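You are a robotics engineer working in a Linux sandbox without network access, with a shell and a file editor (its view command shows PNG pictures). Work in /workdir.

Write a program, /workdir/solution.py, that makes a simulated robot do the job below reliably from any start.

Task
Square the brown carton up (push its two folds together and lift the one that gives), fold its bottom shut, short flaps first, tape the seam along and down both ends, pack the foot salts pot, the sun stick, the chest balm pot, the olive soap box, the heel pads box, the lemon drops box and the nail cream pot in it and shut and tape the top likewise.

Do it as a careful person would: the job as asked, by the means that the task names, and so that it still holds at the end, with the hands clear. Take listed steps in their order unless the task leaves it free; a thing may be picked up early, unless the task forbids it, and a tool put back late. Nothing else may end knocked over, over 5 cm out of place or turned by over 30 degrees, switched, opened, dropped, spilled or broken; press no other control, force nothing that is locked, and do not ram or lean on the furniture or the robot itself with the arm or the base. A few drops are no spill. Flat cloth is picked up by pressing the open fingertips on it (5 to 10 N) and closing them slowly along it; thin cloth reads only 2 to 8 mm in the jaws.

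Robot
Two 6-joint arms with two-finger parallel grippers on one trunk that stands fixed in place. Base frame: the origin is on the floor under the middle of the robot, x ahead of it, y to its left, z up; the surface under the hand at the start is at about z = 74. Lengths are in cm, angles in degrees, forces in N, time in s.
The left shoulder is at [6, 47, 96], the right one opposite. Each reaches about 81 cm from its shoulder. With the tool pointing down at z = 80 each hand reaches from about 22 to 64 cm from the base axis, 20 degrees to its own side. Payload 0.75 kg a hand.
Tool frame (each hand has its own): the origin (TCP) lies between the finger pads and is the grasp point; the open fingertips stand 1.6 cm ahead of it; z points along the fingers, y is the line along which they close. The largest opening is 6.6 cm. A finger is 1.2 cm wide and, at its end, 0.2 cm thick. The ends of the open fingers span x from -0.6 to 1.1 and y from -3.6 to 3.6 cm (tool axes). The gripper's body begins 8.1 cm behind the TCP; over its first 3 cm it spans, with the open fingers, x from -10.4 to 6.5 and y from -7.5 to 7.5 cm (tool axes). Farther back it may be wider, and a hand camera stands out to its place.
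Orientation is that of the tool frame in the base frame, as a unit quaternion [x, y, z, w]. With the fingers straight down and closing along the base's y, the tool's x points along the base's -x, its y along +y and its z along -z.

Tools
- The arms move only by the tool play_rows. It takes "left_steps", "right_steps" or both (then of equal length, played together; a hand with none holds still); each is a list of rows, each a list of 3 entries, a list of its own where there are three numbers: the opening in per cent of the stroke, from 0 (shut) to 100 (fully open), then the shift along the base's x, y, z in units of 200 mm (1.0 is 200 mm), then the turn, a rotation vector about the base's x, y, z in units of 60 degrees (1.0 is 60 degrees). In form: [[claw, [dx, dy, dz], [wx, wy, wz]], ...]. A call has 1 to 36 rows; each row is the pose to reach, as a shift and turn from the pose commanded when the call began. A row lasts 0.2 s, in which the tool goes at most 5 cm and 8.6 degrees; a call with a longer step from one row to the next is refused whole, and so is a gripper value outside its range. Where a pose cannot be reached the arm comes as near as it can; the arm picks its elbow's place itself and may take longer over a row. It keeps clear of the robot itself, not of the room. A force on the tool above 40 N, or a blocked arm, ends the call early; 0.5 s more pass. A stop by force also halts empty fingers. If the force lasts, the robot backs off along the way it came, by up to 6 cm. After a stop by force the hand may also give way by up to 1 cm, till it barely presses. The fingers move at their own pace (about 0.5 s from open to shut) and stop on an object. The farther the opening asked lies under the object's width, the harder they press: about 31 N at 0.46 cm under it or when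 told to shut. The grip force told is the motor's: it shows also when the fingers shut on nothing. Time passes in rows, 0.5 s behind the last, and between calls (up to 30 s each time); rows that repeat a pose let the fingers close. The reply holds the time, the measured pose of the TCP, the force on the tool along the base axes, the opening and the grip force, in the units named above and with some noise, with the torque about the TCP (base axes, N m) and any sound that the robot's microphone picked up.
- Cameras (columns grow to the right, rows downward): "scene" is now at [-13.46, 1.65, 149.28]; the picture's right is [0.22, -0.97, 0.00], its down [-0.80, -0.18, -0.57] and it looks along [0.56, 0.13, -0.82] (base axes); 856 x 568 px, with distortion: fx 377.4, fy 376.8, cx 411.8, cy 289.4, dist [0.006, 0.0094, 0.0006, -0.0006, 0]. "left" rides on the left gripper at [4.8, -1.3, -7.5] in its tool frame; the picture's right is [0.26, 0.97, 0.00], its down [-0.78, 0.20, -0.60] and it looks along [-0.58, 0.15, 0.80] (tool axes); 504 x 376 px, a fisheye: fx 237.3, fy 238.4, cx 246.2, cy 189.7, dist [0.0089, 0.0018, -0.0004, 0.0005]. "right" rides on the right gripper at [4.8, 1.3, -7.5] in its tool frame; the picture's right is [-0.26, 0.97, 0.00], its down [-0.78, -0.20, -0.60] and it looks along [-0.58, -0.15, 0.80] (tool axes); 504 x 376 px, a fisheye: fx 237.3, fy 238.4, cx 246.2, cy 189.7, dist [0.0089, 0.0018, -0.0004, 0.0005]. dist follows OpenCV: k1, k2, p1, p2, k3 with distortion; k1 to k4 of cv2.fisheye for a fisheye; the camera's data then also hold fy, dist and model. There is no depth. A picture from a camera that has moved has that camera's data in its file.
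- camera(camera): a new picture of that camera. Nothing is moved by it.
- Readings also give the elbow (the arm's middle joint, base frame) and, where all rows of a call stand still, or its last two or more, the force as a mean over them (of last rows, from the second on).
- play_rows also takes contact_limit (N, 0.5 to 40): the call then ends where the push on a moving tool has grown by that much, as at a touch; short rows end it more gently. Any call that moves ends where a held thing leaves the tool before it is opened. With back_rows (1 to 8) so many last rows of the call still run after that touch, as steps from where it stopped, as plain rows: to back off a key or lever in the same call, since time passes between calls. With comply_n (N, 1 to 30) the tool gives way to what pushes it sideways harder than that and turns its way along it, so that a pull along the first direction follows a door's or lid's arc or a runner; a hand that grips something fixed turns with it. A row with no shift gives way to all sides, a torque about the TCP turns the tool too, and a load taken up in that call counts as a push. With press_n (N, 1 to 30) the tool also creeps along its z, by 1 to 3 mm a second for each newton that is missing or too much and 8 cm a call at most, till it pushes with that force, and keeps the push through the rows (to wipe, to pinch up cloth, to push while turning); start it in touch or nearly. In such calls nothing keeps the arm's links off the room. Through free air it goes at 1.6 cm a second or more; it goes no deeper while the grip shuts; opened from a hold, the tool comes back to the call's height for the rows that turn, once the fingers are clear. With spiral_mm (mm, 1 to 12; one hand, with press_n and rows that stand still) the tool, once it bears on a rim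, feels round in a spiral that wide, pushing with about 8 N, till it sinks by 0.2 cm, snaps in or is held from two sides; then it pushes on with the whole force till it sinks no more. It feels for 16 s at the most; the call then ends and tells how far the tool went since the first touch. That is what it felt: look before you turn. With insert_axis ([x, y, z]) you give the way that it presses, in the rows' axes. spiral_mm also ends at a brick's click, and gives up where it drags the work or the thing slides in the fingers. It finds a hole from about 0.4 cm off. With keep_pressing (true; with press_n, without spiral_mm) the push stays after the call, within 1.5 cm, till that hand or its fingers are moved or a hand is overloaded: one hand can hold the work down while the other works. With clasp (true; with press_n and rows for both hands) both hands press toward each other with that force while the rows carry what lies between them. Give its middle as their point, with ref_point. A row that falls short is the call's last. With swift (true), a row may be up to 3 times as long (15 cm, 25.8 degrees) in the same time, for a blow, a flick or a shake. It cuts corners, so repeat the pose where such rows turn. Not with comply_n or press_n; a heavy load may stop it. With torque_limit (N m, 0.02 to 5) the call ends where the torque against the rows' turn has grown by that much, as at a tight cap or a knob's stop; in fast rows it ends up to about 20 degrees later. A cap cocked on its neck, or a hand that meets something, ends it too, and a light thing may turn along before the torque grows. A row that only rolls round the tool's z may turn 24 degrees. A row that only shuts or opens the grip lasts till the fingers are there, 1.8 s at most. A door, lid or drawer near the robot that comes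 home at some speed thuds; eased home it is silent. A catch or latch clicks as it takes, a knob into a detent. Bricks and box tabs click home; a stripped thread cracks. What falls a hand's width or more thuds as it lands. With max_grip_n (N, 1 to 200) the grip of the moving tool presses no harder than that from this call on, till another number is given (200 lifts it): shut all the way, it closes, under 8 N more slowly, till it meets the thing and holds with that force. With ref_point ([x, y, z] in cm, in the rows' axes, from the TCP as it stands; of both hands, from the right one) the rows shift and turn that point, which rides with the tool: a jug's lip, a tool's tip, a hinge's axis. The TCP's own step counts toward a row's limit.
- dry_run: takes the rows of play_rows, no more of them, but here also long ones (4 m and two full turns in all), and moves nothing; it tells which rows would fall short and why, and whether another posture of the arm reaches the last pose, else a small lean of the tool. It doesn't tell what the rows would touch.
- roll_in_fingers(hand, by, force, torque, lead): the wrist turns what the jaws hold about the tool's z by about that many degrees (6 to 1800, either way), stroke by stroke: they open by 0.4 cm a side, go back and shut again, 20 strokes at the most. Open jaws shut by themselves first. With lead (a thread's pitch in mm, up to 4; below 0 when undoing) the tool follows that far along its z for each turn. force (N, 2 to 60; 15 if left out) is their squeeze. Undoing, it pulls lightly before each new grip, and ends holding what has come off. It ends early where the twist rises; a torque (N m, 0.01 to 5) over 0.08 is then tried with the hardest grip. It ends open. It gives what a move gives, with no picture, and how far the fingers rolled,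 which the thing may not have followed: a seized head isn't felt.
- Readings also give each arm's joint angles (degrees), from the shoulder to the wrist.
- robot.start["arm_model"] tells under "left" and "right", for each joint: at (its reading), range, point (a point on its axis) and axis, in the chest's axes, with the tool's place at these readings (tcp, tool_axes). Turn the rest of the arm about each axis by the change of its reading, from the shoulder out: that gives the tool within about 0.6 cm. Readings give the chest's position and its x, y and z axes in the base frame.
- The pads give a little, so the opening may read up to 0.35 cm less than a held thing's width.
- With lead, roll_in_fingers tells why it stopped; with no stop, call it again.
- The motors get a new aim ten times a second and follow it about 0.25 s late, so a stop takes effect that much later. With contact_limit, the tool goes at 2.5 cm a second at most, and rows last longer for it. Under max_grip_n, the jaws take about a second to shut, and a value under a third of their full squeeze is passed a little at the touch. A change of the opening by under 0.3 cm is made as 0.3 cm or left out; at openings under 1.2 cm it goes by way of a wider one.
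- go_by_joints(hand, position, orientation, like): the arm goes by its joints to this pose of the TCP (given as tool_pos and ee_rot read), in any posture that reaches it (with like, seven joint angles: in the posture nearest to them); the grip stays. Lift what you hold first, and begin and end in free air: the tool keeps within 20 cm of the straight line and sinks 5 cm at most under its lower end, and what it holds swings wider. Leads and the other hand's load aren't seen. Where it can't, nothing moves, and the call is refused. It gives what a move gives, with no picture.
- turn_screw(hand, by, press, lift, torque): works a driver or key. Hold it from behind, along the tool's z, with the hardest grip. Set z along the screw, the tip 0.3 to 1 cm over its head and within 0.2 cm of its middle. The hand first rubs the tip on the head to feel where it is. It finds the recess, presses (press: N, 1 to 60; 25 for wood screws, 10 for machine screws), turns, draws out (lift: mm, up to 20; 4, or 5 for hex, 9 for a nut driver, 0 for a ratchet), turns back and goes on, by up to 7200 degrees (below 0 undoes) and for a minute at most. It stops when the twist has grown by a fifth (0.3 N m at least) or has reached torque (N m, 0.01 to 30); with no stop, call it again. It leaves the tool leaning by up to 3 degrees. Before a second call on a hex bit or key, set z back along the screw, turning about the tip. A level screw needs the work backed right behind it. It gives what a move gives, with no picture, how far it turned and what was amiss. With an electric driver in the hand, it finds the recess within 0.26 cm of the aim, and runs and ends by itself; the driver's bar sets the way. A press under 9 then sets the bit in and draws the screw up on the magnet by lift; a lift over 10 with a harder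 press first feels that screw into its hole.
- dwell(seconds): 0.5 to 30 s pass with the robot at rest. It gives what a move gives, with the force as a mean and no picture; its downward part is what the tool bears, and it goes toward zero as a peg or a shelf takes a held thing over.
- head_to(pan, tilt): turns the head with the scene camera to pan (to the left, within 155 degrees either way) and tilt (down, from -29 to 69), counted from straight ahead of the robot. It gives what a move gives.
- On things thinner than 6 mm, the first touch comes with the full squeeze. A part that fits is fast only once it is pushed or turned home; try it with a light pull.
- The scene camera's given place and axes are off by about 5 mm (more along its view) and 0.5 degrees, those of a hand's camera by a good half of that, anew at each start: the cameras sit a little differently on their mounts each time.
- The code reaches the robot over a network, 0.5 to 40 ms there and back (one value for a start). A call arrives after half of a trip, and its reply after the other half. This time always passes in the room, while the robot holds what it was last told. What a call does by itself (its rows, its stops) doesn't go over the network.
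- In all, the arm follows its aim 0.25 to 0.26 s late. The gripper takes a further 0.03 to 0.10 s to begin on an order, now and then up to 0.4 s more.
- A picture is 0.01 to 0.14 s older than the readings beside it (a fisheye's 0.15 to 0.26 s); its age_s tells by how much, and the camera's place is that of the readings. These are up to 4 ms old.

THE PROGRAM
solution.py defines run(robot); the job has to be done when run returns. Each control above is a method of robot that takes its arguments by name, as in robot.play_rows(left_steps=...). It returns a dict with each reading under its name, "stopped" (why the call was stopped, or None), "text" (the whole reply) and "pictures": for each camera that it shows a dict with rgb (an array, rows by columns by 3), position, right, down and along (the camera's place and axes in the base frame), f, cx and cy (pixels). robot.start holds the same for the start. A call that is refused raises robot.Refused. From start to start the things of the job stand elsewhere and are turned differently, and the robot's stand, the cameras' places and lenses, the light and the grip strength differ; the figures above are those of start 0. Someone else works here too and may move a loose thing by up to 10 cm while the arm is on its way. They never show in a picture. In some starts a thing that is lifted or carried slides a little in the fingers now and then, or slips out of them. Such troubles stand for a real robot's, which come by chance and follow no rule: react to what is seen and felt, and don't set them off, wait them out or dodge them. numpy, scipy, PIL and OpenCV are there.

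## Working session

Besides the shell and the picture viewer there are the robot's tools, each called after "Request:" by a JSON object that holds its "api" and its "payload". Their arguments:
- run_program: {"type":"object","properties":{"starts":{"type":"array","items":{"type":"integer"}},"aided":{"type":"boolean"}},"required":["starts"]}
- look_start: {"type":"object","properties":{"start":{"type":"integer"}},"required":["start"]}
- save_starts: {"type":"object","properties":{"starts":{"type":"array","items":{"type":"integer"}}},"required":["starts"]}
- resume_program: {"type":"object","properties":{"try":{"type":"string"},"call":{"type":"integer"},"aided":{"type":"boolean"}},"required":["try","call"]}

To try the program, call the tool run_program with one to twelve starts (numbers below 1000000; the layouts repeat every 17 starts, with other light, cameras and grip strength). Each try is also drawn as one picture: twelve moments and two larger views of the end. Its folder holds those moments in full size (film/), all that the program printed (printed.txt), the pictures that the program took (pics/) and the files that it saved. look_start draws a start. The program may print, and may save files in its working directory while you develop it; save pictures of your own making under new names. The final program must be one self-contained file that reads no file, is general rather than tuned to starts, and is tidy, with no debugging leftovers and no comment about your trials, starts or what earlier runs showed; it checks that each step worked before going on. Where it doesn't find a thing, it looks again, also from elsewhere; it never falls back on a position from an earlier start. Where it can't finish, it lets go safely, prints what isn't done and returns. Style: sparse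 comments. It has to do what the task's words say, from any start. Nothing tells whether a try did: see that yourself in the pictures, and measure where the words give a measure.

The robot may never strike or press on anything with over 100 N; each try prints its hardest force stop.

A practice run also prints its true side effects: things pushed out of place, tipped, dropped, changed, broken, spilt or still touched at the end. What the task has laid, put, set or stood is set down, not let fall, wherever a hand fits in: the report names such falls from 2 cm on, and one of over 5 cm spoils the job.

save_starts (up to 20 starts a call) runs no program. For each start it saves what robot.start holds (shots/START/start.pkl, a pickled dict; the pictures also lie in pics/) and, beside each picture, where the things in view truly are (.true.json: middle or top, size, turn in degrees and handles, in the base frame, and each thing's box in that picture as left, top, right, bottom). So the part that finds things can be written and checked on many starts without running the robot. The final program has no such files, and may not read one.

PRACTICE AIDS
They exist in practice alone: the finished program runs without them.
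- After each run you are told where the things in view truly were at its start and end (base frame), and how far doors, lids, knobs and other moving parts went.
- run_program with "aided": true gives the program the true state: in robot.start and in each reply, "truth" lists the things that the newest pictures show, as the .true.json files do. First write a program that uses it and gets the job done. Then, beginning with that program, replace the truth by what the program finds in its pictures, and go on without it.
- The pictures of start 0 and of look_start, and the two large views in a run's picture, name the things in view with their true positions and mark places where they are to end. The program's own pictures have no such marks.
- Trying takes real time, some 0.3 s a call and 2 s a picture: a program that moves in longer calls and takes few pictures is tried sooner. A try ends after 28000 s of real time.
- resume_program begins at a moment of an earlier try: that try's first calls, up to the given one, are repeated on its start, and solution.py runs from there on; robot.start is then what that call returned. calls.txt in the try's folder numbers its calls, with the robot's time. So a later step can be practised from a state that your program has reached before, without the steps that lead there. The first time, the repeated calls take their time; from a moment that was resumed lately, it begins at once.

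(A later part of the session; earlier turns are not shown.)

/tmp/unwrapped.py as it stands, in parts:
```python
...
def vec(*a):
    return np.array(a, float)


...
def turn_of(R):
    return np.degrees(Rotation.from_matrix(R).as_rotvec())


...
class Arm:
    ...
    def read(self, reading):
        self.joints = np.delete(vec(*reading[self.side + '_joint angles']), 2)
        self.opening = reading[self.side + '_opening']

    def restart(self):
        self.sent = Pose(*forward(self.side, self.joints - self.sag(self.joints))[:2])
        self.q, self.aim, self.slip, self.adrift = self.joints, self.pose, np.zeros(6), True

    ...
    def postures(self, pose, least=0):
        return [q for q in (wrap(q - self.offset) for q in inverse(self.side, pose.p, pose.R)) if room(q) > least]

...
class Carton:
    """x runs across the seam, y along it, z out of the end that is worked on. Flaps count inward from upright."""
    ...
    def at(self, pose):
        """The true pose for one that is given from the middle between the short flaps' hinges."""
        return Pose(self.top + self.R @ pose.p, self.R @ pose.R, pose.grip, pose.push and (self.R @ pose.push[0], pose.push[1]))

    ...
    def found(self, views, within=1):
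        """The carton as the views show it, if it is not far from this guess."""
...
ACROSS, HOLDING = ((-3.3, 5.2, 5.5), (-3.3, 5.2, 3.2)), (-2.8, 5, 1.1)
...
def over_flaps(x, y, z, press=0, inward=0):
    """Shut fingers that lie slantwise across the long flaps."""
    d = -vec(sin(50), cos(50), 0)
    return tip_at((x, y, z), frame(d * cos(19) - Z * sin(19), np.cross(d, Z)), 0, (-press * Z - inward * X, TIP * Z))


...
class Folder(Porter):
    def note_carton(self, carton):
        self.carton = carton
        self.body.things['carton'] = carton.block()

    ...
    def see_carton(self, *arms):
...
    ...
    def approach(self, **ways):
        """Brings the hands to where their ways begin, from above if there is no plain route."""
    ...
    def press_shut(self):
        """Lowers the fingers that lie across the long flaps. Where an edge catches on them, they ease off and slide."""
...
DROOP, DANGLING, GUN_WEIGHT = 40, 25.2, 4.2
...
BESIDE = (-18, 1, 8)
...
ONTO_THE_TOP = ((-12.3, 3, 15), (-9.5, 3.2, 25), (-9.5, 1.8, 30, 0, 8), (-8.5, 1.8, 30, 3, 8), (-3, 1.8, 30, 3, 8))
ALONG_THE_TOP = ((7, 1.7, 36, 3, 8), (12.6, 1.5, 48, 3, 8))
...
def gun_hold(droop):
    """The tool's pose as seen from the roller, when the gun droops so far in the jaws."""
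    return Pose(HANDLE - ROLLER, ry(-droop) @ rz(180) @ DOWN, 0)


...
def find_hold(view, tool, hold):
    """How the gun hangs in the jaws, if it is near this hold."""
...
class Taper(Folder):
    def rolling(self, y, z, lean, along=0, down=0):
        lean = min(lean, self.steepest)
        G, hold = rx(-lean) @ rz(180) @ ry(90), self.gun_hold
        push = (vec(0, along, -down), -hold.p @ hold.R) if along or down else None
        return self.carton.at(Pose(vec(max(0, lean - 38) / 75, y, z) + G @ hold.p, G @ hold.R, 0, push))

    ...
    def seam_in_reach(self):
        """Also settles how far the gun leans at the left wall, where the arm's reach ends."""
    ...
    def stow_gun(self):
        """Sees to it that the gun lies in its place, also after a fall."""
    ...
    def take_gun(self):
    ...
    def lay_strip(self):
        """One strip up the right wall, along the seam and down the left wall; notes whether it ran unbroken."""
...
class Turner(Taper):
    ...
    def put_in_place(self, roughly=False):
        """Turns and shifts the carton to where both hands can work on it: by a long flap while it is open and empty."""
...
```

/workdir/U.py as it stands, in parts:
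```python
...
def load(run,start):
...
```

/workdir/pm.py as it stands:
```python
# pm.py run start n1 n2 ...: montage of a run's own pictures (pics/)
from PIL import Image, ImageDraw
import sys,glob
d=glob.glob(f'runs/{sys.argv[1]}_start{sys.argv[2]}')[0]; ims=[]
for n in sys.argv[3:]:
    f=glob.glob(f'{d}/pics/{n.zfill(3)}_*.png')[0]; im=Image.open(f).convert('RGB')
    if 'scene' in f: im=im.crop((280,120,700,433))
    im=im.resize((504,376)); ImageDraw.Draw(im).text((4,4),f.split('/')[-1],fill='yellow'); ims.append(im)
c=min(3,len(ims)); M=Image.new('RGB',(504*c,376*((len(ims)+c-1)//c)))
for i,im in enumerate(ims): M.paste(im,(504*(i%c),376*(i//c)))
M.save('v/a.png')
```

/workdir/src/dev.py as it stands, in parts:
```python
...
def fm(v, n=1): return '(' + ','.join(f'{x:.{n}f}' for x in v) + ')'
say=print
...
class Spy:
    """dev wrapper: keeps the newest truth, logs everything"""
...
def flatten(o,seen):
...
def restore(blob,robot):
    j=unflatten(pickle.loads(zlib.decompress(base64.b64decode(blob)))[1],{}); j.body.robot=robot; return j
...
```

```bash
cd /workdir; cat src/j_tape.py | sed -n '/class Taper/,$p'; sed -n '/def taped\|def tape/,$p' src/f_shell.py | head -40; sed -n 100,125p src/f_shell.py; ls runs/167_start108/pics/*.png | sed 's/.*\///' | sort -n | sed -n '/^7[0-9][0-9]_/,$p' | sed 's/\.png//;s/scene/s/;s/left/l/;s/right/r/;s/_//' | tr '\n' ' '
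```

```text
class Taper(Folder):
    def rolling(self, y, z, lean, along=0, down=0):
        lean = min(lean, self.steepest)
        G, hold = rx(-lean) @ rz(180) @ ry(90), self.gun_hold
        push = (vec(0, along, -down), -hold.p @ hold.R) if along or down else None
        return self.carton.at(Pose(vec(max(0, lean - 38) / 75, y, z) + G @ hold.p, G @ hold.R, 0, push))

    def roller(self):
        """Where the roller is on the carton."""
        tool, hold = self.right.pose, self.gun_hold
        return (tool.p - tool.R @ hold.R.T @ hold.p - self.carton.top) @ self.carton.R

    def see_gun(self, expected):
        views = [self.body.look(), self.body.look(self.right), *self.gun_views]
        gun, trust = find_gun(views, self.floor, self.body.things['carton'], expected)
        self.note_gun(gun if trust > 1 else None, self.gun_views)
        return self.gun

    def with_gun(self, way, **how):
        """Moves the hand that holds the tape gun."""
        body, arm = self.body, self.right
        done = body.move(arm, way, **how)
        if not done:
            body.grip(arm, 0)
        if arm.opening < 1.5:
            arm.empty()
            self.note_gun(None)
            raise Failed('the tape gun slipped')
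        if not done:
            raise Failed('the tape gun was stopped')

    def roll(self, steps, speed=.8):
        """Returns the sounds that it made. After a stop it goes on slowly, and without a push."""
        self.body.sounds, way = [], [self.rolling(*step) for step in steps]
        try:
            self.with_gun(way, speed=speed, spin=5, hold=1)
        except Failed:
            if not self.right.load:
                raise
            nearest = np.argmin([math.dist(pose.p, self.right.pose.p) for pose in way])
            self.with_gun([pose._replace(push=None) for pose in way[nearest:]], speed=.6, spin=3, hold=1)
        heard = list(self.body.sounds)  #D gunlog(self, steps[-1])
        return heard

    def seam_in_reach(self):
        """Also settles how far the gun leans at the left wall, where the arm's reach ends."""
        steps = BESIDE, *TO_THE_WALL, *ONTO_THE_TOP, *ALONG_THE_TOP, *ROUND_THE_EDGE, *DOWN_THE_WALL, *AWAY
        blocks = self.body.obstacles('carton', *GUN_PARTS)
        for self.steepest in (68, 64, 60, 56):
            stretched = self.steepest > 60 and any(q[2] < 42 for q in self.right.postures(self.rolling(*ROUND_THE_EDGE[-1])))
            if not stretched and self.leeway(self.right, [self.rolling(*step) for step in steps], blocks, 0) > 1:
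                return True
        return False

    def gun_way(self):
        hold, blocks = gun_hold(DROOP), self.body.obstacles(*GUN_PARTS)[2:]
        hanging = carried(GUN_BALLS, Pose(-HANDLE @ hold.R, hold.R.T))
        ways = [raising_way(self.gun, -roll, aside) + [self.rolling(*BESIDE)] for aside in (7, 5, 3) for roll in range(11)]
        return self.roomiest(self.right, [pinch_way(way[0], STROKE, 9) + way for way in ways], .8, GUN_PARTS,
                             lambda way: min(gap(carried(hanging, pose), blocks) for pose in filled(way[4:])) - .4)

    def plan_toppling(self):
        parts = list(gun_blocks(self.gun).values())
        return self.roomiest(self.right, toppling_ways(self.gun), .7, BRUSHED, lambda way: min(
            self.brushing(way), *(gap(hand_balls(pose, 0), parts) + 1 for pose in filled(way[:2]))))

    def in_reach(self, pinches, opening, count):
        blocks = self.body.obstacles(*BRUSHED)
        return list(itertools.islice((pinch for pinch in pinches if self.brushing(pinch_way(pinch, opening)) > 0
                                      and self.leeway(self.right, pinch_way(pinch, opening), blocks, 0) > 0), count))

    def room_round(self, gun):
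        return gap(carried(GUN_BALLS - (*GRIP, 0), gun), self.body.obstacles(*GUN_PARTS)[2:])

    def plan_towing(self):
        gun, pinches = self.gun, self.in_reach(roller_pinches(self.gun), STROKE, 12)
        goals = [towed(gun, heading, distance) for distance in (7, 12, 17) for heading in (0, 30, -30, 60, -60)]
        goals.sort(key=lambda goal: max(8, remoteness(goal)) / 2 - np.interp(self.room_round(goal), (-9, 0, 5), (-36, 0, 5)))
        ways = (towing_way(pinch, gun, goal) for goal in goals[:8] for pinch in pinches)
        return self.roomiest(self.right, ways, .2, BRUSHED, self.brushing)

    def plan_hoisting(self):
        pinches = self.in_reach(handle_pinches(self.gun, self.floor), 5.4, 8)
        ways = (way for aside in ((3, 9) if on_edge(self.gun) else (0,)) for pinch in pinches
                for way in hoisting_ways(pinch, self.gun, shifted(self.gun_home, aside * Y)))
        return self.roomiest(self.right, ways, .2, BRUSHED, lambda way: self.brushing(way, filled(way[5:10])))

    def brushing(self, way, dangling=()):
        """The room of the hand, and of the gun that dangles from it, if they may brush the carton, which gives way."""
        carton, platform = self.body.things['carton'], self.body.furniture[2]
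        blocks = [carton._replace(half=carton.half - (2, 2, 0)), platform._replace(half=platform.half + (1.2, 0, 2)),
                  *self.body.obstacles(*BRUSHED)[3:]]
        hands = np.vstack([hand_balls(pose, way[1].grip) for pose in filled(way)])
        return min(gap_between(hands, self.left.balls(self.left.q)),
                   gap(np.vstack([hands, *map(dangling_balls, dangling)]), blocks))

    def grasp_gun(self, plan, thickest):
        """Looks the gun over and shuts the hand on it; returns the way that the plan then gives."""
        body, arm = self.body, self.right
        for _ in range(4):
            self.approach(right=plan())
            was = self.gun
            if not self.see_gun(was):
                raise Failed('the tape gun is not where it was')
            if math.dist(was.p, self.gun.p) < 1:
                break
        way = plan()
        if steps_between(arm.aim, way[0], 3, 20) > 1:
            self.approach(right=way)
        if body.move(arm, way[:2], speed=1.2, options=FIRM):
            body.move(arm, way[2])
        self.gun_views = ()
        if not 1.7 < arm.opening < thickest:
            body.move(arm, way[1::-1], speed=1.5)
            self.note_gun(None)
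            raise Failed('the hand missed the tape gun')
        return way

    def leave_gun(self, back):
        body, arm = self.body, self.right
        arm.empty()
        body.grip(arm, STROKE)
        body.move(arm, back, speed=2)
        self.see_gun(self.gun_home)

    def tow_gun(self):
        way = self.grasp_gun(self.plan_towing, 5)
        self.note_gun(None)
        self.with_gun(way[3:-1], speed=1, spin=4)
        self.body.grip(self.right, STROKE)
        self.body.move(self.right, way[-1], speed=2)

    def topple_gun(self):
        way = self.plan_toppling()
        self.approach(right=way)
        self.note_gun(None)
        if not self.body.move(self.right, way, speed=.8):
            raise Failed('the hand met something at the tape gun')

    def hoist_gun(self):
        arm = self.right
        way = self.grasp_gun(self.plan_hoisting, 3.9)[3:]  #D print('way', *[fm(p.p) for p in way[:7]], fm(turn_of(way[0].R @ DOWN.T)))
        arm.span, arm.holds = arm.opening, vec((0, 0, 0, 3))
        self.note_gun(None)
        self.with_gun(way[:6], speed=1.2, spin=5, options={'max_grip_n': 20})
        self.with_gun(way[5:-1], speed=1, spin=4, hold=1, options=FIRM)
        self.leave_gun(way[-1])

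    def stow_gun(self):
        """Sees to it that the gun lies in its place, also after a fall."""
        for tries_left in range(6, -1, -1):
            if not self.gun:
                self.seek_gun()
            if astray(self.gun, self.gun_home) < .8:
                return
            if not tries_left:
                raise Failed('the tape gun does not lie in its place')
            self.next_step_with_gun()()

    def next_step_with_gun(self):
        flat, topples = toppled(self.gun), on_edge(self.gun) and possible(self.plan_toppling)
        if topples and self.room_round(flat) > 0 and remoteness(flat) < 27:
            return self.topple_gun
        if possible(self.plan_hoisting):
            return self.hoist_gun
        return self.topple_gun if topples and not possible(self.plan_towing) else self.tow_gun

    def take_gun(self):
        arm, self.gun_hold = self.right, gun_hold(DROOP)
        if not possible(self.gun_way):
            self.hoist_gun()
            self.stow_gun()
        way = self.grasp_gun(self.gun_way, 2.9)
        arm.load = GUN_WEIGHT / 2, np.zeros(3)
        self.with_gun(way[3:6], speed=1.2, options={'max_grip_n': 10}, hold=1)
        self.with_gun(way[5], options=FIRM, hold=2)
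        self.with_gun(way[6:8], speed=1.2, spin=5)
        arm.load = GUN_WEIGHT, (BALANCE - HANDLE) @ self.gun_hold.R
        self.with_gun(way[8:], speed=2, spin=6)

    def put_gun_back(self):
        body, arm = self.body, self.right
        roller = self.roller()
        if abs(roller[0]) < 6 and roller[1] > -17:
            side = np.sign(roller[1]) * 2.5 * (roller[2] < 1)
            if side:
                self.roll([(roller[1] + side, roller[2] + .5, 25)])
            self.roll([(roller[1] + side, 7, 25), (-18, 7, 10), BESIDE], 2.5)
        hold = find_hold(body.look(), arm.pose, self.gun_hold) or self.gun_hold
        self.gun_hold = gun_hold(DROOP)  #D print('hold', hold.p - gun_hold(DROOP).p, turn_of(hold.R @ gun_hold(DROOP).R.T))
        self.gun = shifted(self.gun_home, (hold.p - self.gun_hold.p) * X)
        way = self.gun_way()
        self.with_gun(way[:7:-1], speed=2.5, spin=6)
        body.settle(arm)
        arm.load = GUN_WEIGHT / 2, np.zeros(3)
        self.with_gun([shifted(pose, up * Z) for pose, up in zip(way[7:1:-1], LANDING)], speed=1.2, spin=5)  #D gunlog(self, 'landed')
        self.leave_gun(way[0])

    def lay_strip(self):
        """One strip up the right wall, along the seam and down the left wall; notes whether it ran unbroken."""
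        body, arm = self.body, self.right
        if not (pushing(self.left.aim) or self.press_shut()):
            raise Failed('the flaps are not held down')
        body.settle(arm)
        hold = find_hold(body.look(), arm.pose, self.gun_hold)
        if hold is None:
            raise Failed('the tape gun is not to be seen in the hand')
        self.gun_hold = hold  #D print('hold', hold.p - gun_hold(DROOP).p, turn_of(hold.R @ gun_hold(DROOP).R.T))
        if not self.seam_in_reach():
            raise Failed('the seam is out of reach')
        #D print('steepest', self.steepest)
        self.roll(TO_THE_WALL[:1], 2)
        if math.dist(arm.pose.p, arm.aim.p) > 2.5:
            raise Failed('the tape gun met something')
        body.settle(arm)
        self.strips.append(False)
        self.roll(TO_THE_WALL[1:])
        heard = [self.roll(UP_THE_WALL), self.roll(ONTO_THE_TOP)]
        if 'rip' not in heard[1] or not self.hold_down(*BESIDE_THE_SEAM):
            return
        harder, higher = self.amends
        heard.append(self.roll([(*rest, down + harder) for *rest, down in ALONG_THE_TOP]))
        self.roll([(y, z + higher * (z < 0), lean) for y, z, lean in ROUND_THE_EDGE])
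        trailing = np.clip(self.roller()[2] - ROUND_THE_EDGE[-1][1] - higher, -1, 1.5)
        heard.append(self.roll([(y, z - trailing + higher * (z > -TAIL), *rest) for y, z, *rest in DOWN_THE_WALL])[:1])
        for down in (5, 7):
            if self.roller()[2] > -TAIL:
                self.roll([(12.2, -2.6 - trailing, 68, -9, down)])
        depth = min(self.roller()[2], -TAIL)
        for more in (0, 8):
            if 'snap' in self.roll([(y, depth, lean - more * (lean < 45), *push) for y, _, lean, *push in CUT]):
                break
        self.strips[-1] = all('rip' in sounds and 'snap' not in sounds for sounds in heard)
        self.roll(AWAY, 2)

    def tape_seen(self):
        """At which places of the strip there is tape to be seen."""
        views, carton = [self.look()], self.carton
        for arm in (self.left, self.right):
            outward = arm.sign * carton.R[:, 1]
            views.append(self.peek(arm, carton.top + LONG * outward, distance=12, side=unit(outward + Z)))
        return np.any([carton.taped(view) for view in views], 0)

    def amend(self, taped):
        """After a gap at the left edge the roller is to press harder, and to meet the wall higher; lower if it missed that."""
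        if taped[2] and not taped[3:].all():
            self.amends = np.clip(self.amends + (1.5 * (not taped[-3]), .5 if taped[-1] else -.4), (0, -1.2), (3, 1))

    def seal(self):
        """Folds the upper end shut and tapes it."""
        for tries_left in range(5, -1, -1):
            if self.carton.shut:
                taped = self.tape_seen()  #D print(self.strips, taped * 1)
                if taped.all() and (any(self.strips) or len(self.strips) > 1):
                    break
                self.amend(taped)
                if not taped[2:-2].any():
                    self.reopened()
            if not tries_left:
                raise Failed('the seam does not get taped')
            self.stow_gun()
            if self.carton.shut:
                self.put_in_place()
                self.approach(left=[self.carton.at(over_flaps(*step)) for step in ((0, 3, 8), HOLDING)])
                self.press_shut()
            else:
                self.make_ready_to_fold()
                if not self.fold_flaps():
                    self.reopened()
                    continue
            views = self.see_carton(self.right)
            if self.carton.gapes(views) or not self.seam_in_reach():
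                self.reopened()
                continue
            self.take_gun()  #D gunlog(self, 'ready')
            self.lay_strip()
            self.put_gun_back()
            self.lift_off()
            self.see_carton()
    def taped(self, view):
        """At which places, from the right wall to the left wall, a view shows tape on both sides of the seam."""
        along = np.r_[-14.2, -12.8, np.linspace(-10, 10, 9), 12.8, 14.2]
        down = (np.abs(along) - LONG - .15).clip(0)
        middles = self.top + np.column_stack([0 * along, along - np.sign(along) * down, .55 - down]) @ self.R.T
        normals = np.where(down[:, None] > 0, np.outer(np.sign(along), self.R[:, 1]), Z)
        pixels = view.project(middles[:, None] + np.outer((-5.6, -.7, .7, 5.6), self.R[:, 0]))
        orange, clear = sample(cv2.blur(view.tone, (3, 3)), pixels)[..., 1:].sum(2), sample(view.clear, pixels) > 0
        card = np.where(clear, orange, np.inf)[:, ::3].min(1)
        facing = ((view.p - middles) * normals).sum(1) > .25 * np.linalg.norm(view.p - middles, axis=1)
        return facing & clear[:, 1:3].all(1) & (orange[:, 1:3].min(1) > card + .25)

    def fitted(self, views, spread, flaps=range(4), reach=24):
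        """The carton near this one that suits the views best, and the share of its edges that they show."""
        free = np.flatnonzero(spread)

        def model(x):
            carton = self.changed(x @ np.eye(8)[free])
            return [carton.sketch(view, flaps) for view in views]

        x, score = search(model, np.zeros(len(free)), vec(*spread)[free], reach)
        return self.changed(x @ np.eye(8)[free]), score.sum()

    def with_flaps_found(self, views):
        """A short flap that was down can't have risen while a long one leans over it."""
        carton = self
        for flap in (NEAR, LEFT, RIGHT, FAR, NEAR):
            latched = flap in (LEFT, RIGHT) and self.flaps[flap] > DOWN_ALREADY and carton.flaps[NEAR] > 25
            angles = range(82 if latched else int(min(self.flaps[flap], 0)) - 16, 101, 2)
            options = [carton.changed((angle - carton.flaps[flap]) * np.eye(8)[4 + flap]) for angle in angles]
            scores = [sum(option.likeness(view, flap) for view in views) - abs(option.flaps[flap] - self.flaps[flap]) / 60 for option in options]
            carton = options[int(np.argmax(scores))]
        return carton

    def found(self, views, within=1):
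        """The carton as the views show it, if it is not far from this guess."""
        lying = self.stance == 'lying'
        loose = not lying and not self.shut
        spread = (2.5, 2.5, 6, 12 if lying else 4 * (self.stance != 'upright'), 0, 0, 0, 0)
        starts = [(0, 0, 0)] + [np.multiply(way, (5, 5, 14)) * within for way in itertools.product((-1, 0, 1), repeat=3)
                for flap in (FAR, NEAR) for angle in range(16, 61, 3)]  #D print('gapes', max(best))
        return max(best) > 1.5

    def taped(self, view):
        """At which places, from the right wall to the left wall, a view shows tape on both sides of the seam."""
        along = np.r_[-14.2, -12.8, np.linspace(-10, 10, 9), 12.8, 14.2]
        down = (np.abs(along) - LONG - .15).clip(0)
        middles = self.top + np.column_stack([0 * along, along - np.sign(along) * down, .55 - down]) @ self.R.T
        normals = np.where(down[:, None] > 0, np.outer(np.sign(along), self.R[:, 1]), Z)
        pixels = view.project(middles[:, None] + np.outer((-5.6, -.7, .7, 5.6), self.R[:, 0]))
        orange, clear = sample(cv2.blur(view.tone, (3, 3)), pixels)[..., 1:].sum(2), sample(view.clear, pixels) > 0
        card = np.where(clear, orange, np.inf)[:, ::3].min(1)
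        facing = ((view.p - middles) * normals).sum(1) > .25 * np.linalg.norm(view.p - middles, axis=1)
        return facing & clear[:, 1:3].all(1) & (orange[:, 1:3].min(1) > card + .25)

    def fitted(self, views, spread, flaps=range(4), reach=24):
        """The carton near this one that suits the views best, and the share of its edges that they show."""
        free = np.flatnonzero(spread)

        def model(x):
            carton = self.changed(x @ np.eye(8)[free])
            return [carton.sketch(view, flaps) for view in views]

        x, score = search(model, np.zeros(len(free)), vec(*spread)[free], reach)
        return self.changed(x @ np.eye(8)[free]), score.sum()

706r 707s 716r 724l 730l 743r 751r 752s 761r 767r 774r 775s 784r 798s 799l 800r 816s 817l 824s 825l 833s 834r 838s 839r 847s 860s 866s 867r 873s 874l 875r 876s 879l 882r 892s 893r 897s 898r 906s 919s 925s 926r 932s 933l 934r 935s 938l 941r 951s 952r 956s 957r 965s 978s 983s 984r 990s 991l 992r 993s 996l 999r 1008s 1009r 1013s 1014r 1021s 1034s 1040s 1041r 1047s 1048l 1049r 1050s 1053l 1056r 1066s 1067r 1071s 1072r 1080s 1094s 1101s 1102r 1108s 1109l 1110r 1111s 1114l 1117r 1130s 1131l 1132r 1133s 1136l 1139r 1148s 1149r 1153s 1154r 1162s 1176s 1182s 1183r 1189s 1190l 1191r 1192s 1195l 1198r 1208s 1209r 1213s 1214r 1221s 1235s 1241s 1242r 1248s 1249l 1250r 1251s 1254l 1257r 1267s 1268r 1272s 1273r 1280s 1293s 1299s 1300r 1306s 1307l 1308r 1309s 1312l 1315r 1325s 1326r 1331s 1332r 1339s 1353s 1358s 1359r 1365s 1366l 1367r 1368s 1371l 1374r 1384s 1385r 1390s 1391r 1399s 1412s 1417s 1418r 1424s 1425l 1426r 1427s 1430l 1433r 1446s 1447l 1448r 1449s 1452l 1455r 1465s 1466r 1470s 1471r 1479s 1492s 1498s 1499r 1505s 1506l 1507r 1508s 1511l 1514r 1524s 1525r 1529s 1530r 1538s 1551s 1557s 1558r 1564s 1565l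 1566r 1567s 1570l 1573r 1583s 1584r 1588s 1589r 1597s 1604s 1610s 1611r 1617s 1618l 1619r 1620s 1623l 1626r 1636s 1637r 1641s 1642r 1649s 1662s 1668s 1669r 1675s 1676l 1677r 1678s 1681l 1684r 1694s 1695r 1699s 1700r 1708s 1722s 1727s 1728r 1734s 1735l 1736r 1737s 1740l 1743r 1756s 1757l 1758r 1759s 1762l 1765r 1775s 1776r 1781s 1782r 1790s 1803s 1809s 1810r 1816s 1817l 1818r 1819s 1822l 1825r 1835s 1836r 1840s 1841r 1849s 1862s 1869s 1870r 1876s 1877l 1878r 1879s 1882l 1885r 1895s 1896r 1900s 1901r 1908s 1921s 1926s 1927r 1933s 1934l 1935r 1936s 1939l 1942r 1952s 1953r 1957s 1958r 1965s 1978s 1984s 1985r 1991s 1992l 1993r 1994s 1997l 2000r 2010s 2011r 2015s 2016r 2023s 2036s 2043s 2044r 2050s 2051l 2052r 2053s 2056l 2059r 
```

```bash
cd /workdir && ls runs/167_start103/pics/*.png | sed 's/.*\///' | sort -n | sed -n '/^5[0-9][0-9]_/,$p' | sed 's/\.png//;s/scene/s/;s/left/l/;s/right/r/;s/_//' | tr '\n' ' '; ls -la --time-style=full-iso runs/167_start*/film.png | awk '{print $7,$9}'
```

```text
502l 515r 522r 523s 530r 538l 544l 556r 564r 565s 575r 580r 593s 596r 599r 603r 610r 618r 625r 632r 638r 645r 651r 659r 666r 683s 684l 685r 692r 699r 706r 712r 719r 726r 734r 740r 747r 753r 760r 766r 784s 785l 786r 793r 799r 806r 812r 819r 825r 833r 839r 846r 852r 859r 865r 883s 884l 885r 892r 898r 907r 914r 922r 928r 935r 942r 950r 956r 963r 969r 00:00:00.000000000 runs/167_start100/film.png
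00:00:00.000000000 runs/167_start101/film.png
00:00:00.000000000 runs/167_start102/film.png
00:00:00.000000000 runs/167_start103/film.png
00:00:00.000000000 runs/167_start104/film.png
00:00:00.000000000 runs/167_start105/film.png
00:00:00.000000000 runs/167_start106/film.png
00:00:00.000000000 runs/167_start107/film.png
00:00:00.000000000 runs/167_start108/film.png
00:00:00.000000000 runs/167_start97/film.png
00:00:00.000000000 runs/167_start98/film.png
00:00:00.000000000 runs/167_start99/film.png
```

```bash
cd /workdir && python pm.py 167 103 580 593 596 599 603 610 618 625 632; cp v/a.png v/b.png; python pm.py 167 108 876 879 882 2053 2056 2059; cat > t108.py <<'E'
from U import *
j,V=load(167,108)
E
(python t108.py >/dev/null 2>&1 &) ; sed -n 1,45p src/f_shell.py; grep -n -A22 "def see_carton" src/*.py
```

```text
# ---------------------------------------------------------------- the carton's shape, and finding it in pictures

WIDE, LONG, FLAP = 7.7, 11.2, 7.65
FAR, LEFT, NEAR, RIGHT = range(4)
HINGES, INSET = vec(5.09, 4.68, 5.09, 4.68), vec(.2, .5, .2, .5)
CARTON_FLOOR = BOARD + .8
DOWN_ALREADY = 74
PLATFORM = vec((18.8, -99, 83.3), (18.8, 99, 83.3), (-50, 99, 83.3), (-50, -99, 83.3))


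def hidden(points, eye, panels):
    """Which points lie behind any of these rectangles."""
    corner, u, v = panels[:, 0], panels[:, 1] - panels[:, 0], panels[:, 3] - panels[:, 0]
    normal, rays = np.cross(u, v), points - eye
    t = ((corner - eye) * normal).sum(1) / (rays @ normal.T + 1e-9)
    hit = eye + t[..., None] * rays[:, None] - corner
    inside = [np.abs((hit * side).sum(2) / (side * side).sum(1) - .5) < .5 for side in (u, v)]
    return (inside[0] & inside[1] & (t > 0) & ((1 - t) * np.linalg.norm(rays, axis=1)[:, None] > .7)).any(1)


class Carton:
    """x runs across the seam, y along it, z out of the end that is worked on. Flaps count inward from upright."""

    def __init__(self, stance, x, y, yaw, skew=0, flaps=(0, 0, 0, 0)):
        self.stance, self.numbers = stance, vec(x, y, yaw, skew, *flaps)
        self.place, self.yaw, self.skew, self.flaps = self.numbers[:2], yaw, skew, self.numbers[4:]
        self.R = rz(yaw) @ ry(-90 * (stance == 'lying'))
        self.centre = vec(x, y, BOARD + {'lying': .2 + WIDE * cos(skew), 'bottom up': 12.75, 'upright': 5.25}[stance])
        self.top = self.centre + HINGES[LEFT] * self.R[:, 2]

    @property
    def shut(self):
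        return self.flaps.min() > 80

    def at(self, pose):
        """The true pose for one that is given from the middle between the short flaps' hinges."""
        return Pose(self.top + self.R @ pose.p, self.R @ pose.R, pose.grip, pose.push and (self.R @ pose.push[0], pose.push[1]))

    def panels(self):
        """The corners of the four flaps, the four walls and, while they are open, the other end's flaps."""
        halves = vec((WIDE * cos(self.skew), -WIDE * sin(self.skew), 0), (0, LONG, 0))
        start = vec((1, -1), (1, 1), (-1, 1), (-1, -1)) @ halves
src/i_fold.py:116:    def see_carton(self, *arms):
src/i_fold.py-117-        """Finds the carton near where it should be; seeks farther round, and looks again, if it doesn't show well."""
src/i_fold.py-118-        for _ in range(2):
src/i_fold.py-119-            views = self.watch(*arms or (self.left, self.right))
src/i_fold.py-120-            carton, score = self.carton.found(views)
src/i_fold.py-121-            if score < (26 if carton.shut else 33) * len(views):
src/i_fold.py-122-                carton, score = max((carton, score), self.carton.found(views, 2), key=lambda fit: fit[1])
src/i_fold.py-123-            #D self.score = score
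src/i_fold.py-124-            if score > CONVINCING[carton.stance] * len(views) and carton.skew < 76:
src/i_fold.py-125-                self.note_carton(carton)
src/i_fold.py-126-                return views
src/i_fold.py-127-        raise Failed('the carton is not to be made out')
src/i_fold.py-128-
src/i_fold.py-129-    def both(self, way, **how):
src/i_fold.py-130-        """Moves both hands; the way is a function of the arm."""
src/i_fold.py-131-        return self.body.go(**{arm.side: way(arm) for arm in (self.left, self.right)}, **how)
src/i_fold.py-132-
src/i_fold.py-133-    def follow(self, ways, part, **how):
src/i_fold.py-134-        return self.body.go(**{side: way[part] for side, way in ways.items()}, **how)
src/i_fold.py-135-
src/i_fold.py-136-    def roomiest(self, arm, ways, enough=1.2, touched=('carton',), spare=lambda way: np.inf):
src/i_fold.py-137-        """The first of these ways that leaves the arm enough room, else the one that leaves most."""
src/i_fold.py-138-        blocks, best, most = self.body.obstacles(*touched), None, 0
```

View /workdir/v/a.png

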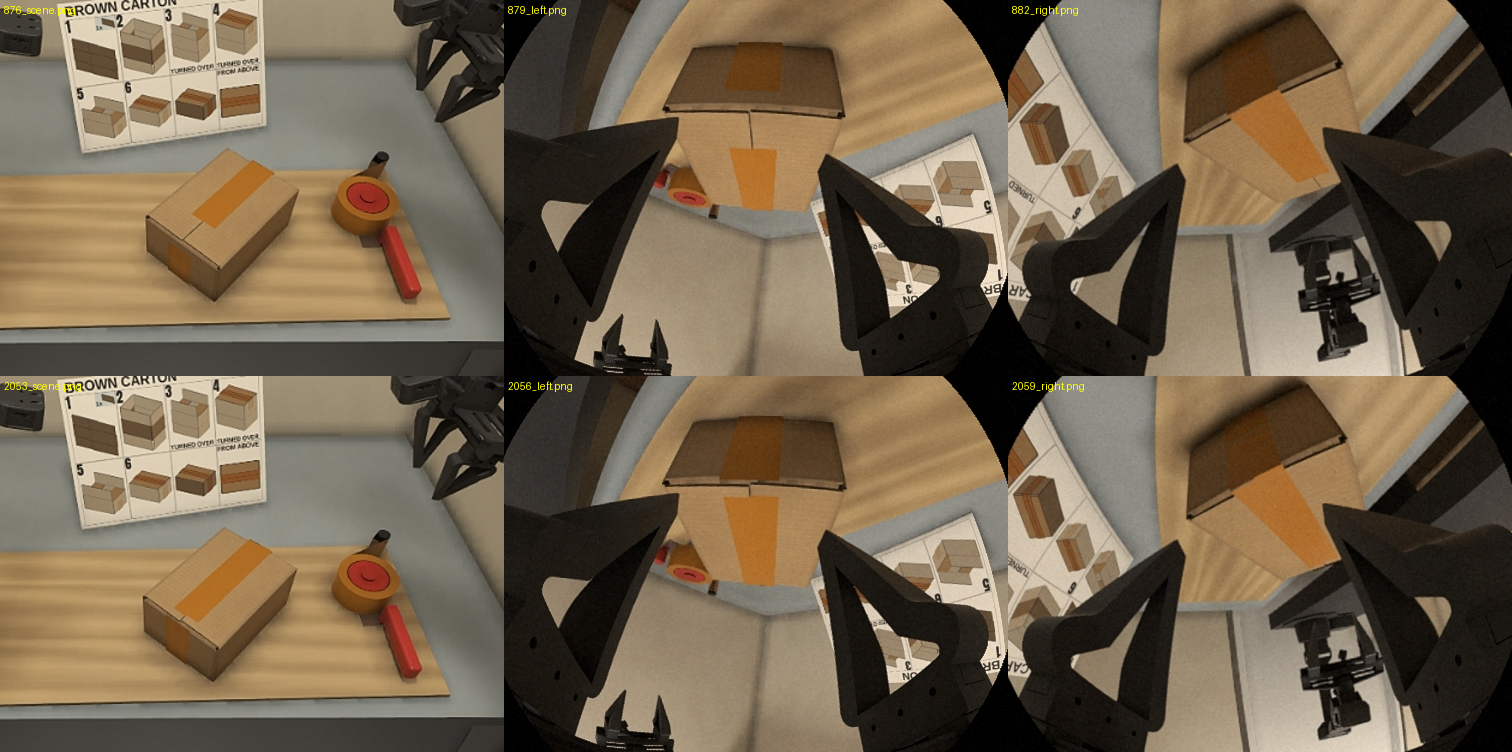

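View /workdir/v/b.png

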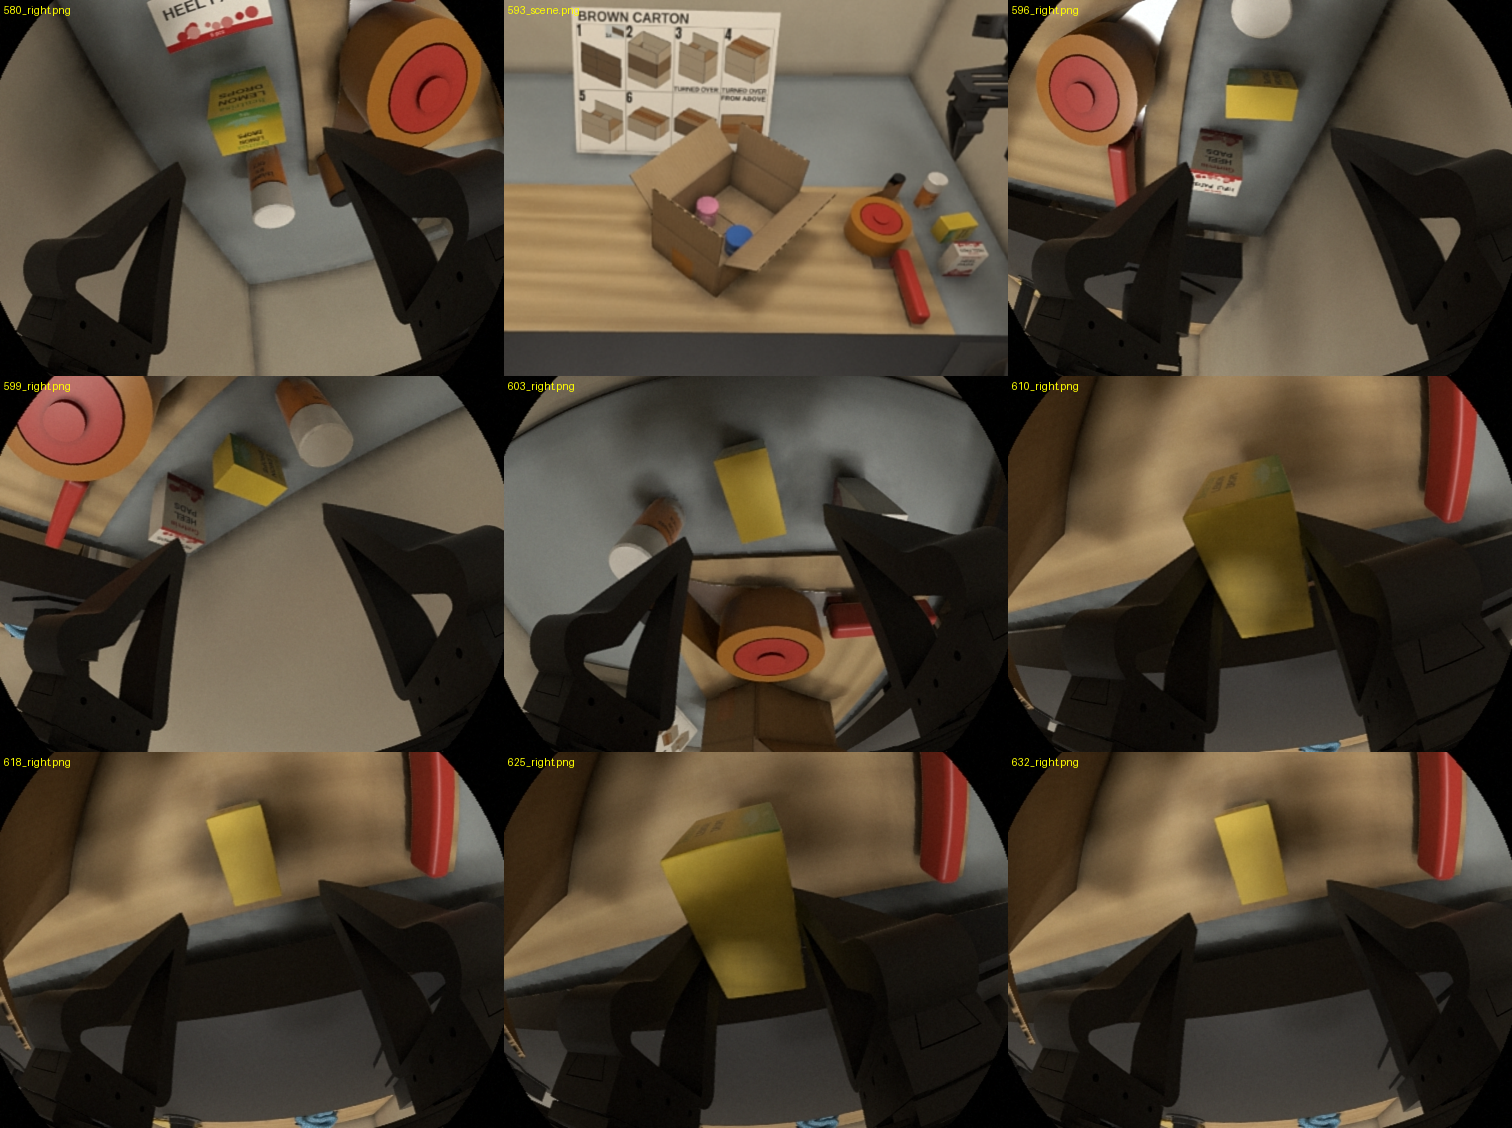

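```bash
cd /workdir && ls -t c9*.py c1*.py e*.py 2>/dev/null | head -8; cat c99.py; cat e8.py e7.py; cat mk2.py; grep -n -A12 "def gunlog" src/dev.py; sed -n '/^BESIDE\|^TO_THE_WALL\|^UP_THE\|^ONTO\|^ALONG\|^ROUND\|^DOWN_THE\|^CUT\|^AWAY\|^TAIL\|^DROOP/p' src/j_tape.py src/i_fold.py; tail -30 runs/165_start74/solution.py | cut -c1-200; python cn.py 167 108 825 875
```

```text
e8.py
c100.py
e7.py
c99.py
c98.py
c97.py
c96.py
c95.py
from U import *
j,V=load(161,74); print(j.left.offset,j.right.offset,j.body.head)
c=Carton('bottom up',34.8,-12.8,45,5,(-4,22,-4,22)).found([V(411),V(412),V(413)]); print(fm(c[0].numbers),c[1]); c=c[0]
for n,g in ((447,c.with_flaps((90,)*4)),(507,c.with_flaps((90,)*4)),*[(n,Carton('upright',41.3,-12,43,0,(90,)*4)) for n in (900,958,1016,1077,1134,1215,1275)]):
    d=g.found([V(n),V(n+1)]); j.note_carton(d[0]); print(n,fm(d[0].numbers[:4]),round(d[1]),j.seam_in_reach(),j.steepest)
for it in j.items: it.centre=vec(40,45,78); it.known=True
j.note_carton(c); j.body.robot=None; j.stage=4; j.v2=1; j.fresh=1
import subprocess
n=int(subprocess.getoutput('python cn.py 161 74 413 413').split(':')[0]); pickle.dump((n,flatten(j,set())),open('runs/161_start74/ck_u.pkl','wb'))
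def run(robot):
    global JOB,print
    robot=Spy(robot); j=restore(STATE,robot); JOB=j; b=j.body; print=say
    for a in (j.left,j.right): a.read(robot.start); a.grip=0; a.bias=np.zeros(6); a.restart()
    a=j.right; h=gun_hold(DROOP); j.gun_hold=h._replace(p=h.p+(-1.5,0,.5)); a.load=GUN_WEIGHT,(BALANCE-HANDLE)@h.R
    a.command(j.rolling(*ALONG_THE_TOP[0])); a.sent=a.command(j.rolling(*ALONG_THE_TOP[1]))
    for s in (*ROUND_THE_EDGE,*DOWN_THE_WALL): j.roll([s])
    j.roll([(12.2,-2.6,68,-9),(12.2,-2.6,38,-8),(14,-2.6,38)]); j.roll(AWAY,2); j.roll([(17,7,25),(-18,7,10)],2.5)
def run(robot):
    global JOB,print
    robot=Spy(robot); j=restore(STATE,robot); JOB=j; b=j.body
    for a in (j.left,j.right): a.read(robot.start); a.grip=a.opening; a.bias=np.zeros(6); a.restart()
    p=print
    def print(*a,**k):
        p(*a,**k)
        if isinstance(a[0],str) and (' read(' in a[0] or a[0]=='hold') or isinstance(a[0],list): say(*[str(x).replace('bb=90 fb=90 lb=90','') for x in a])
    j.see_carton(); say(j.do(j.seal))
import sys,glob,pickle,base64,zlib
# mk2.py [run start checkpoint]: solution.py = src/[a-y]_*.py + dev.py + e2.py
src=''.join(open(f).read() for f in sorted(glob.glob('src/[a-y]_*.py')))
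import os,re
src=re.sub(r'(?m)^( *)#D ',r'\1',src).replace('  #D ','; ')
st='STATE=None\nCALL0=0\nFROM=None\n'
if len(sys.argv)>3:
    run=glob.glob(f'runs/{sys.argv[1].zfill(3)}_start{sys.argv[2]}')[0]; raw=open(f'{run}/ck_{sys.argv[3]}.pkl','rb').read(); n=pickle.loads(raw)[0]
    st=f'STATE={base64.b64encode(zlib.compress(raw))!r}\nCALL0={n}\nFROM={sys.argv[3]!r}\n'; print('resume',run[5:],n)
open('solution.py','w').write(src+open('src/dev.py').read()+st+f"UNTIL={os.environ.get('UNTIL',99)}\nHALT={os.environ.get('HALT',0)}\n"+open(os.environ.get('DRIVER','e2.py')).read())
79:def gunlog(j,tag):
80-    r=j.body.robot; r.tag=str(tag); r.camera(camera='scene'); c=j.carton; a=j.right; h=j.gun_hold
81-    s=f'{r.n} {tag} read{fm((a.pose.p+a.pose.R@(-h.p@h.R)-c.top)@c.R)}'
82-    try:
83-        c1,n1=tbox(j.body,END)
84-        if 'left '+END+' flap' not in r.T and not ('front '+END+' flap' in r.T): raise KeyError
85-        j.tb=c1,n1
86-    except KeyError: c1,n1=getattr(j,'tb',(c.top,c.R[:,1]))
87-    if 'red tape gun' in r.T:
88-        o,G=guntrue(j.body); B=np.column_stack([np.cross(n1,Z),n1,Z]); u=G[:,0]@B; ut=G[:,0]@a.pose.R
89-        s+=f' true{fm((o-c1)@B)} lean{atan(-u[1],-u[2]):.0f} side{57*u[0]:.0f} droop{atan(ut[2],ut[0]):.0f} box{fm(((c1-c.top)@c.R)[:2])}'
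90-    print(s,flaps(j.body)[:17],*j.body.sounds); j.body.sounds=[]
91-_take=Body.take
DROOP, DANGLING, GUN_WEIGHT = 40, 25.2, 4.2
BESIDE = (-18, 1, 8)
TO_THE_WALL = ((-14.5, -4.2, 15), (-12.5, -4.2, 15, 4), (-11.8, -4.2, 15, 9), (-11.8, -3, 15, 9))
UP_THE_WALL = ((-11.8, 0, 15, 9), (-12.5, 1, 15, 3))
ONTO_THE_TOP = ((-12.3, 3, 15), (-9.5, 3.2, 25), (-9.5, 1.8, 30, 0, 8), (-8.5, 1.8, 30, 3, 8), (-3, 1.8, 30, 3, 8))
ALONG_THE_TOP = ((7, 1.7, 36, 3, 8), (12.6, 1.5, 48, 3, 8))
ROUND_THE_EDGE = ((13.5, 2.6, 54), (15, 1.5, 66), (14.6, -1.15, 68))
DOWN_THE_WALL = ((13.5, -.65, 68), (12.2, -.45, 68, -9), (12.2, -2.4, 68, -9, 3))
CUT, TAIL = ((12.2, 0, 68, -9), (12.2, 0, 38, -8), (14, 0, 38)), 2.2
AWAY = ((18, -2, 35), (17, 7, 25))
BESIDE_THE_SEAM = (HOLDING, (-1, 2.5, 2.8), (5.5, 0, 2.8), (5.5, 0, .9), (5.5, 0, .9, 20))
itemlog,holdlog,cartonlog,gunlog,tcart=map(safe,(itemlog,holdlog,cartonlog,gunlog,tcart)); Job.dev=safe(dev)
_inspect=Bench.inspect
def inspect_logged(j,it,view):
    r=j.body.robot; r.tag='inspect'; ok=_inspect(j,it,view); t=r.T.get(it.name); print(r.n,'inspect',it.name[:4],ok,fm(it.centre),f'tilt{it.tilt:.0f}',*([t['centre'],t['tilt']] if t else [])); return 
Bench.inspect=inspect_logged

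def gunseen(j):
    t=j.body.robot.T.get('red tape gun'); g=j.gun
    print(j.body.robot.n,'gun',fm(g.p),fm(Rotation.from_matrix(g.R).as_euler('ZYX',True),0),f'astray {j.gun_astray():.2f}',*(['true',t['handles'][0],t['centre'],t['yaw'],t['tilt']] if t else []))
gunseen=safe(gunseen)
def upgrade(j):
    for k in ('gun','gun_home'):
        g=getattr(j,k)
        if g is not None and not isinstance(g,Pose): setattr(j,k,Pose(rz(g[2])@GRIP+(g[0],g[1],0),rz(g[2])))
    j.gun_home=j.gun_home or j.gun; vars(j).setdefault('gun_views',())
    return j
Job.gun_astray=lambda j: astray(j.gun,j.gun_home) if j.gun and j.gun_home else -1
STATE=b'eJztXXtgU0XWT9u0tBBKkYIFESsiFBZ5FdCV6p2WAkrlIYICwkLapqRpmoQklYev+uBpVkCjy8u34icsvngsKHDvyicKosAuCu4qPkDeWJDHKn7Al2RmLr3TzuQGEqzs+f3B6ZyZOXPmzMzv3mbCaaXxmX1xcYYgBiyJy/LFXzfI70vo7yz0z0zaev1OZ/uH
CALL0=427
FROM='u427'
UNTIL=99
HALT=0
def run(robot):
    global JOB,print
    robot=Spy(robot); j=restore(STATE,robot); JOB=j; b=j.body; print=say
    for a in (j.left,j.right): a.read(robot.start); a.grip=0; a.bias=np.zeros(6); a.restart()
    a=j.right; h=gun_hold(DROOP); j.gun_hold=h._replace(p=h.p+(-1.5,0,.5)); a.load=GUN_WEIGHT,(BALANCE-HANDLE)@h.R
    a.command(j.rolling(*ALONG_THE_TOP[0])); a.sent=a.command(j.rolling(*ALONG_THE_TOP[1]))
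    for s in (*ROUND_THE_EDGE,*DOWN_THE_WALL): j.roll([s])
    j.roll([(12.2,-2.6,68,-9),(12.2,-2.6,38,-8),(14,-2.6,38)]); j.roll(AWAY,2); j.roll([(17,7,25),(-18,7,10)],2.5)
780:1251.4:825_left 781:1252.8:play 782:1256.5:play 783:1257.6:play 784:1258.7:play 785:1260.0:play 786:1262.2:play 787:1262.9:play 788:1263.2:833_scene 789:1263.6:834_right 790:1267.2:play 791:1267.9:play 792:1268.8:play 793:1269.2:838_scene 794:1269.5:839_right 795:1274.9:play 796:1276.0:play 797:1279.1:play 798:1280.2:play 799:1282.0:play 800:1286.7:play 801:1287.4:play 802:1287.7:847_scene 803:1289.4:play 804:1290.1:play 805:1292.2:play 806:1294.1:play 807:1299.7:play 808:1304.2:play 809:1310.3:play 810:1314.5:play 811:1316.8:play 812:1320.9:play 813:1323.2:play 814:1328.0:play 815:1328.3:860_scene 816:1332.9:play 817:1333.6:play 818:1338.8:play 819:1340.1:play 820:1341.4:play 821:1341.7:866_scene 822:1342.0:867_right 823:1348.3:play 824:1353.8:play 825:1354.5:play 826:1357.7:play 827:1358.4:play 828:1358.7:873_scene 829:1359.0:874_left 830:1359.4:875_right
```

```bash
cd /workdir && cat > c101.py <<'E'
from U import *
j,V=load(167,108); print(j.left.offset,j.right.offset,j.body.head)
g=Carton('upright',41.3,-12,43,0,(90,)*4)
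for n,m in ((833,847),(892,906),(951,965),(1008,1021)):
    d=g.found([V(n),V(n+1)]); j.note_carton(d[0]); j.gun_hold=gun_hold(DROOP); j.steepest=68
    h=find_hold(V.plain(m),j.rolling(*BESIDE),j.gun_hold); print('hold',fm(h.p-j.gun_hold.p),fm(turn_of(h.R@j.gun_hold.R.T))); j.gun_hold=h
    print(n,fm(d[0].numbers[:4]),round(d[1]),j.seam_in_reach(),j.steepest)
    if n==833:
        for s in (ONTO_THE_TOP[-1],*ALONG_THE_TOP,*ROUND_THE_EDGE): P=j.rolling(*s); print('  ',s,fm(P.p),[fm(q,0) for q in j.right.postures(P)])
c=g.found([V(873),V(874),V(875)]); print(fm(c[0].numbers),c[1]); c=c[0]; j.gun_hold=gun_hold(DROOP)
for it in j.items: it.centre=vec(40,45,78); it.known=True
j.note_carton(c); j.body.robot=None; j.stage=8; j.v2=1; j.fresh=1; j.strips=[]
pickle.dump((830,flatten(j,set())),open('runs/167_start108/ck_u.pkl','wb'))
E
python c101.py | tail -16
cat > e9.py <<'E'
def run(robot):
    global JOB,print
    robot=Spy(robot); j=restore(STATE,robot); JOB=j; b=j.body
    for a in (j.left,j.right): a.read(robot.start); a.grip=a.opening; a.bias=np.zeros(6); a.restart()
    p=print
    def print(*a,**k):
        p(*a,**k)
        if isinstance(a[0],str) and (' read(' in a[0] or a[0]=='hold') or isinstance(a[0],list): say(*[str(x).replace('bt=90 ft=90 lt=90','') for x in a])
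    j.see_carton(); j.stow_gun(); j.put_in_place()
    j.approach(left=[j.carton.at(over_flaps(*step)) for step in ((0, 3, 8), HOLDING)]); j.press_shut(); j.see_carton(j.right); j.seam_in_reach(); j.take_gun()
    roll=j.roll
    def split(steps,speed=.8):
        if steps[0][0]==7 and len(steps)==2:
            say('call',robot.n); r=b.robot; b.robot=None; del j.roll
            try: pickle.dump((robot.n,flatten(j,set())),open('ck_top.pkl','wb'))
            except Exception as e: say(e)
            b.robot=r
            A=vec(ONTO_THE_TOP[-1],*steps); h=[]
            for y in (2,5,7,9,10.5,11.5,12.6): h+=roll([tuple(round(float(np.interp(y,A[:,0],A[:,k])),1) for k in range(5))]); say('   q',fm(j.right.joints,0))
            return h
        return roll(steps,speed)
    j.roll=split
    j.lay_strip(); j.roll([(17,7,25),(-18,7,10)],2.5)
E
DRIVER=e9.py python mk2.py 167 108 u; python pm.py 167 108 938 996 1053 1114 1195 1254
```

```text
[-0.5   0.01 -0.65  4.18 -0.34  2.26] [ 1.36  0.34  0.36 -7.19  1.59 -3.11] [ 0.95 -0.52 -0.24  0.32  0.37 -0.39]
hold (-0.7,0.1,0.7) (-0.0,-0.3,-0.2)
833 (41.6,-11.8,46.8,0.0) 55 True 68
   (-3, 1.8, 30, 3, 8) (38.5,-9.9,104.5) ['(59,1,108,-51,34,42)', '(59,1,108,129,-37,-138)']
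   (7, 1.7, 36, 3, 8) (29.8,-1.8,103.6) ['(77,11,98,-58,52,52)', '(77,11,98,122,-55,-128)']
   (12.6, 1.5, 48, 3, 8) (23.4,4.5,101.3) ['(89,26,83,-62,67,50)', '(89,26,83,118,-70,-130)']
   (13.5, 2.6, 54) (21.7,6.2,101.0) ['(91,31,77,-64,73,47)', '(91,31,77,116,-76,-133)']
   (15, 1.5, 66) (18.9,9.0,96.9) ['(95,45,66,-69,81,42)', '(95,45,66,111,-84,-138)']
   (14.6, -1.15, 68) (18.9,9.0,93.7) ['(95,48,67,-71,81,45)', '(95,48,67,109,-84,-135)']
hold (-0.8,0.0,0.4) (-0.0,-0.4,0.3)
892 (41.6,-11.9,47.4,0.0) 48 True 68
hold (-0.3,0.1,0.8) (-0.0,-1.6,-0.2)
951 (41.6,-11.9,46.9,0.0) 50 True 68
hold (-0.5,0.0,0.5) (0.0,-1.7,-0.0)
1008 (41.6,-11.9,47.6,0.0) 52 True 68
(41.7,-11.7,46.5,0.0,90.0,90.0,90.0,90.0) 92.4519602197249
resume 167_start108 830
```

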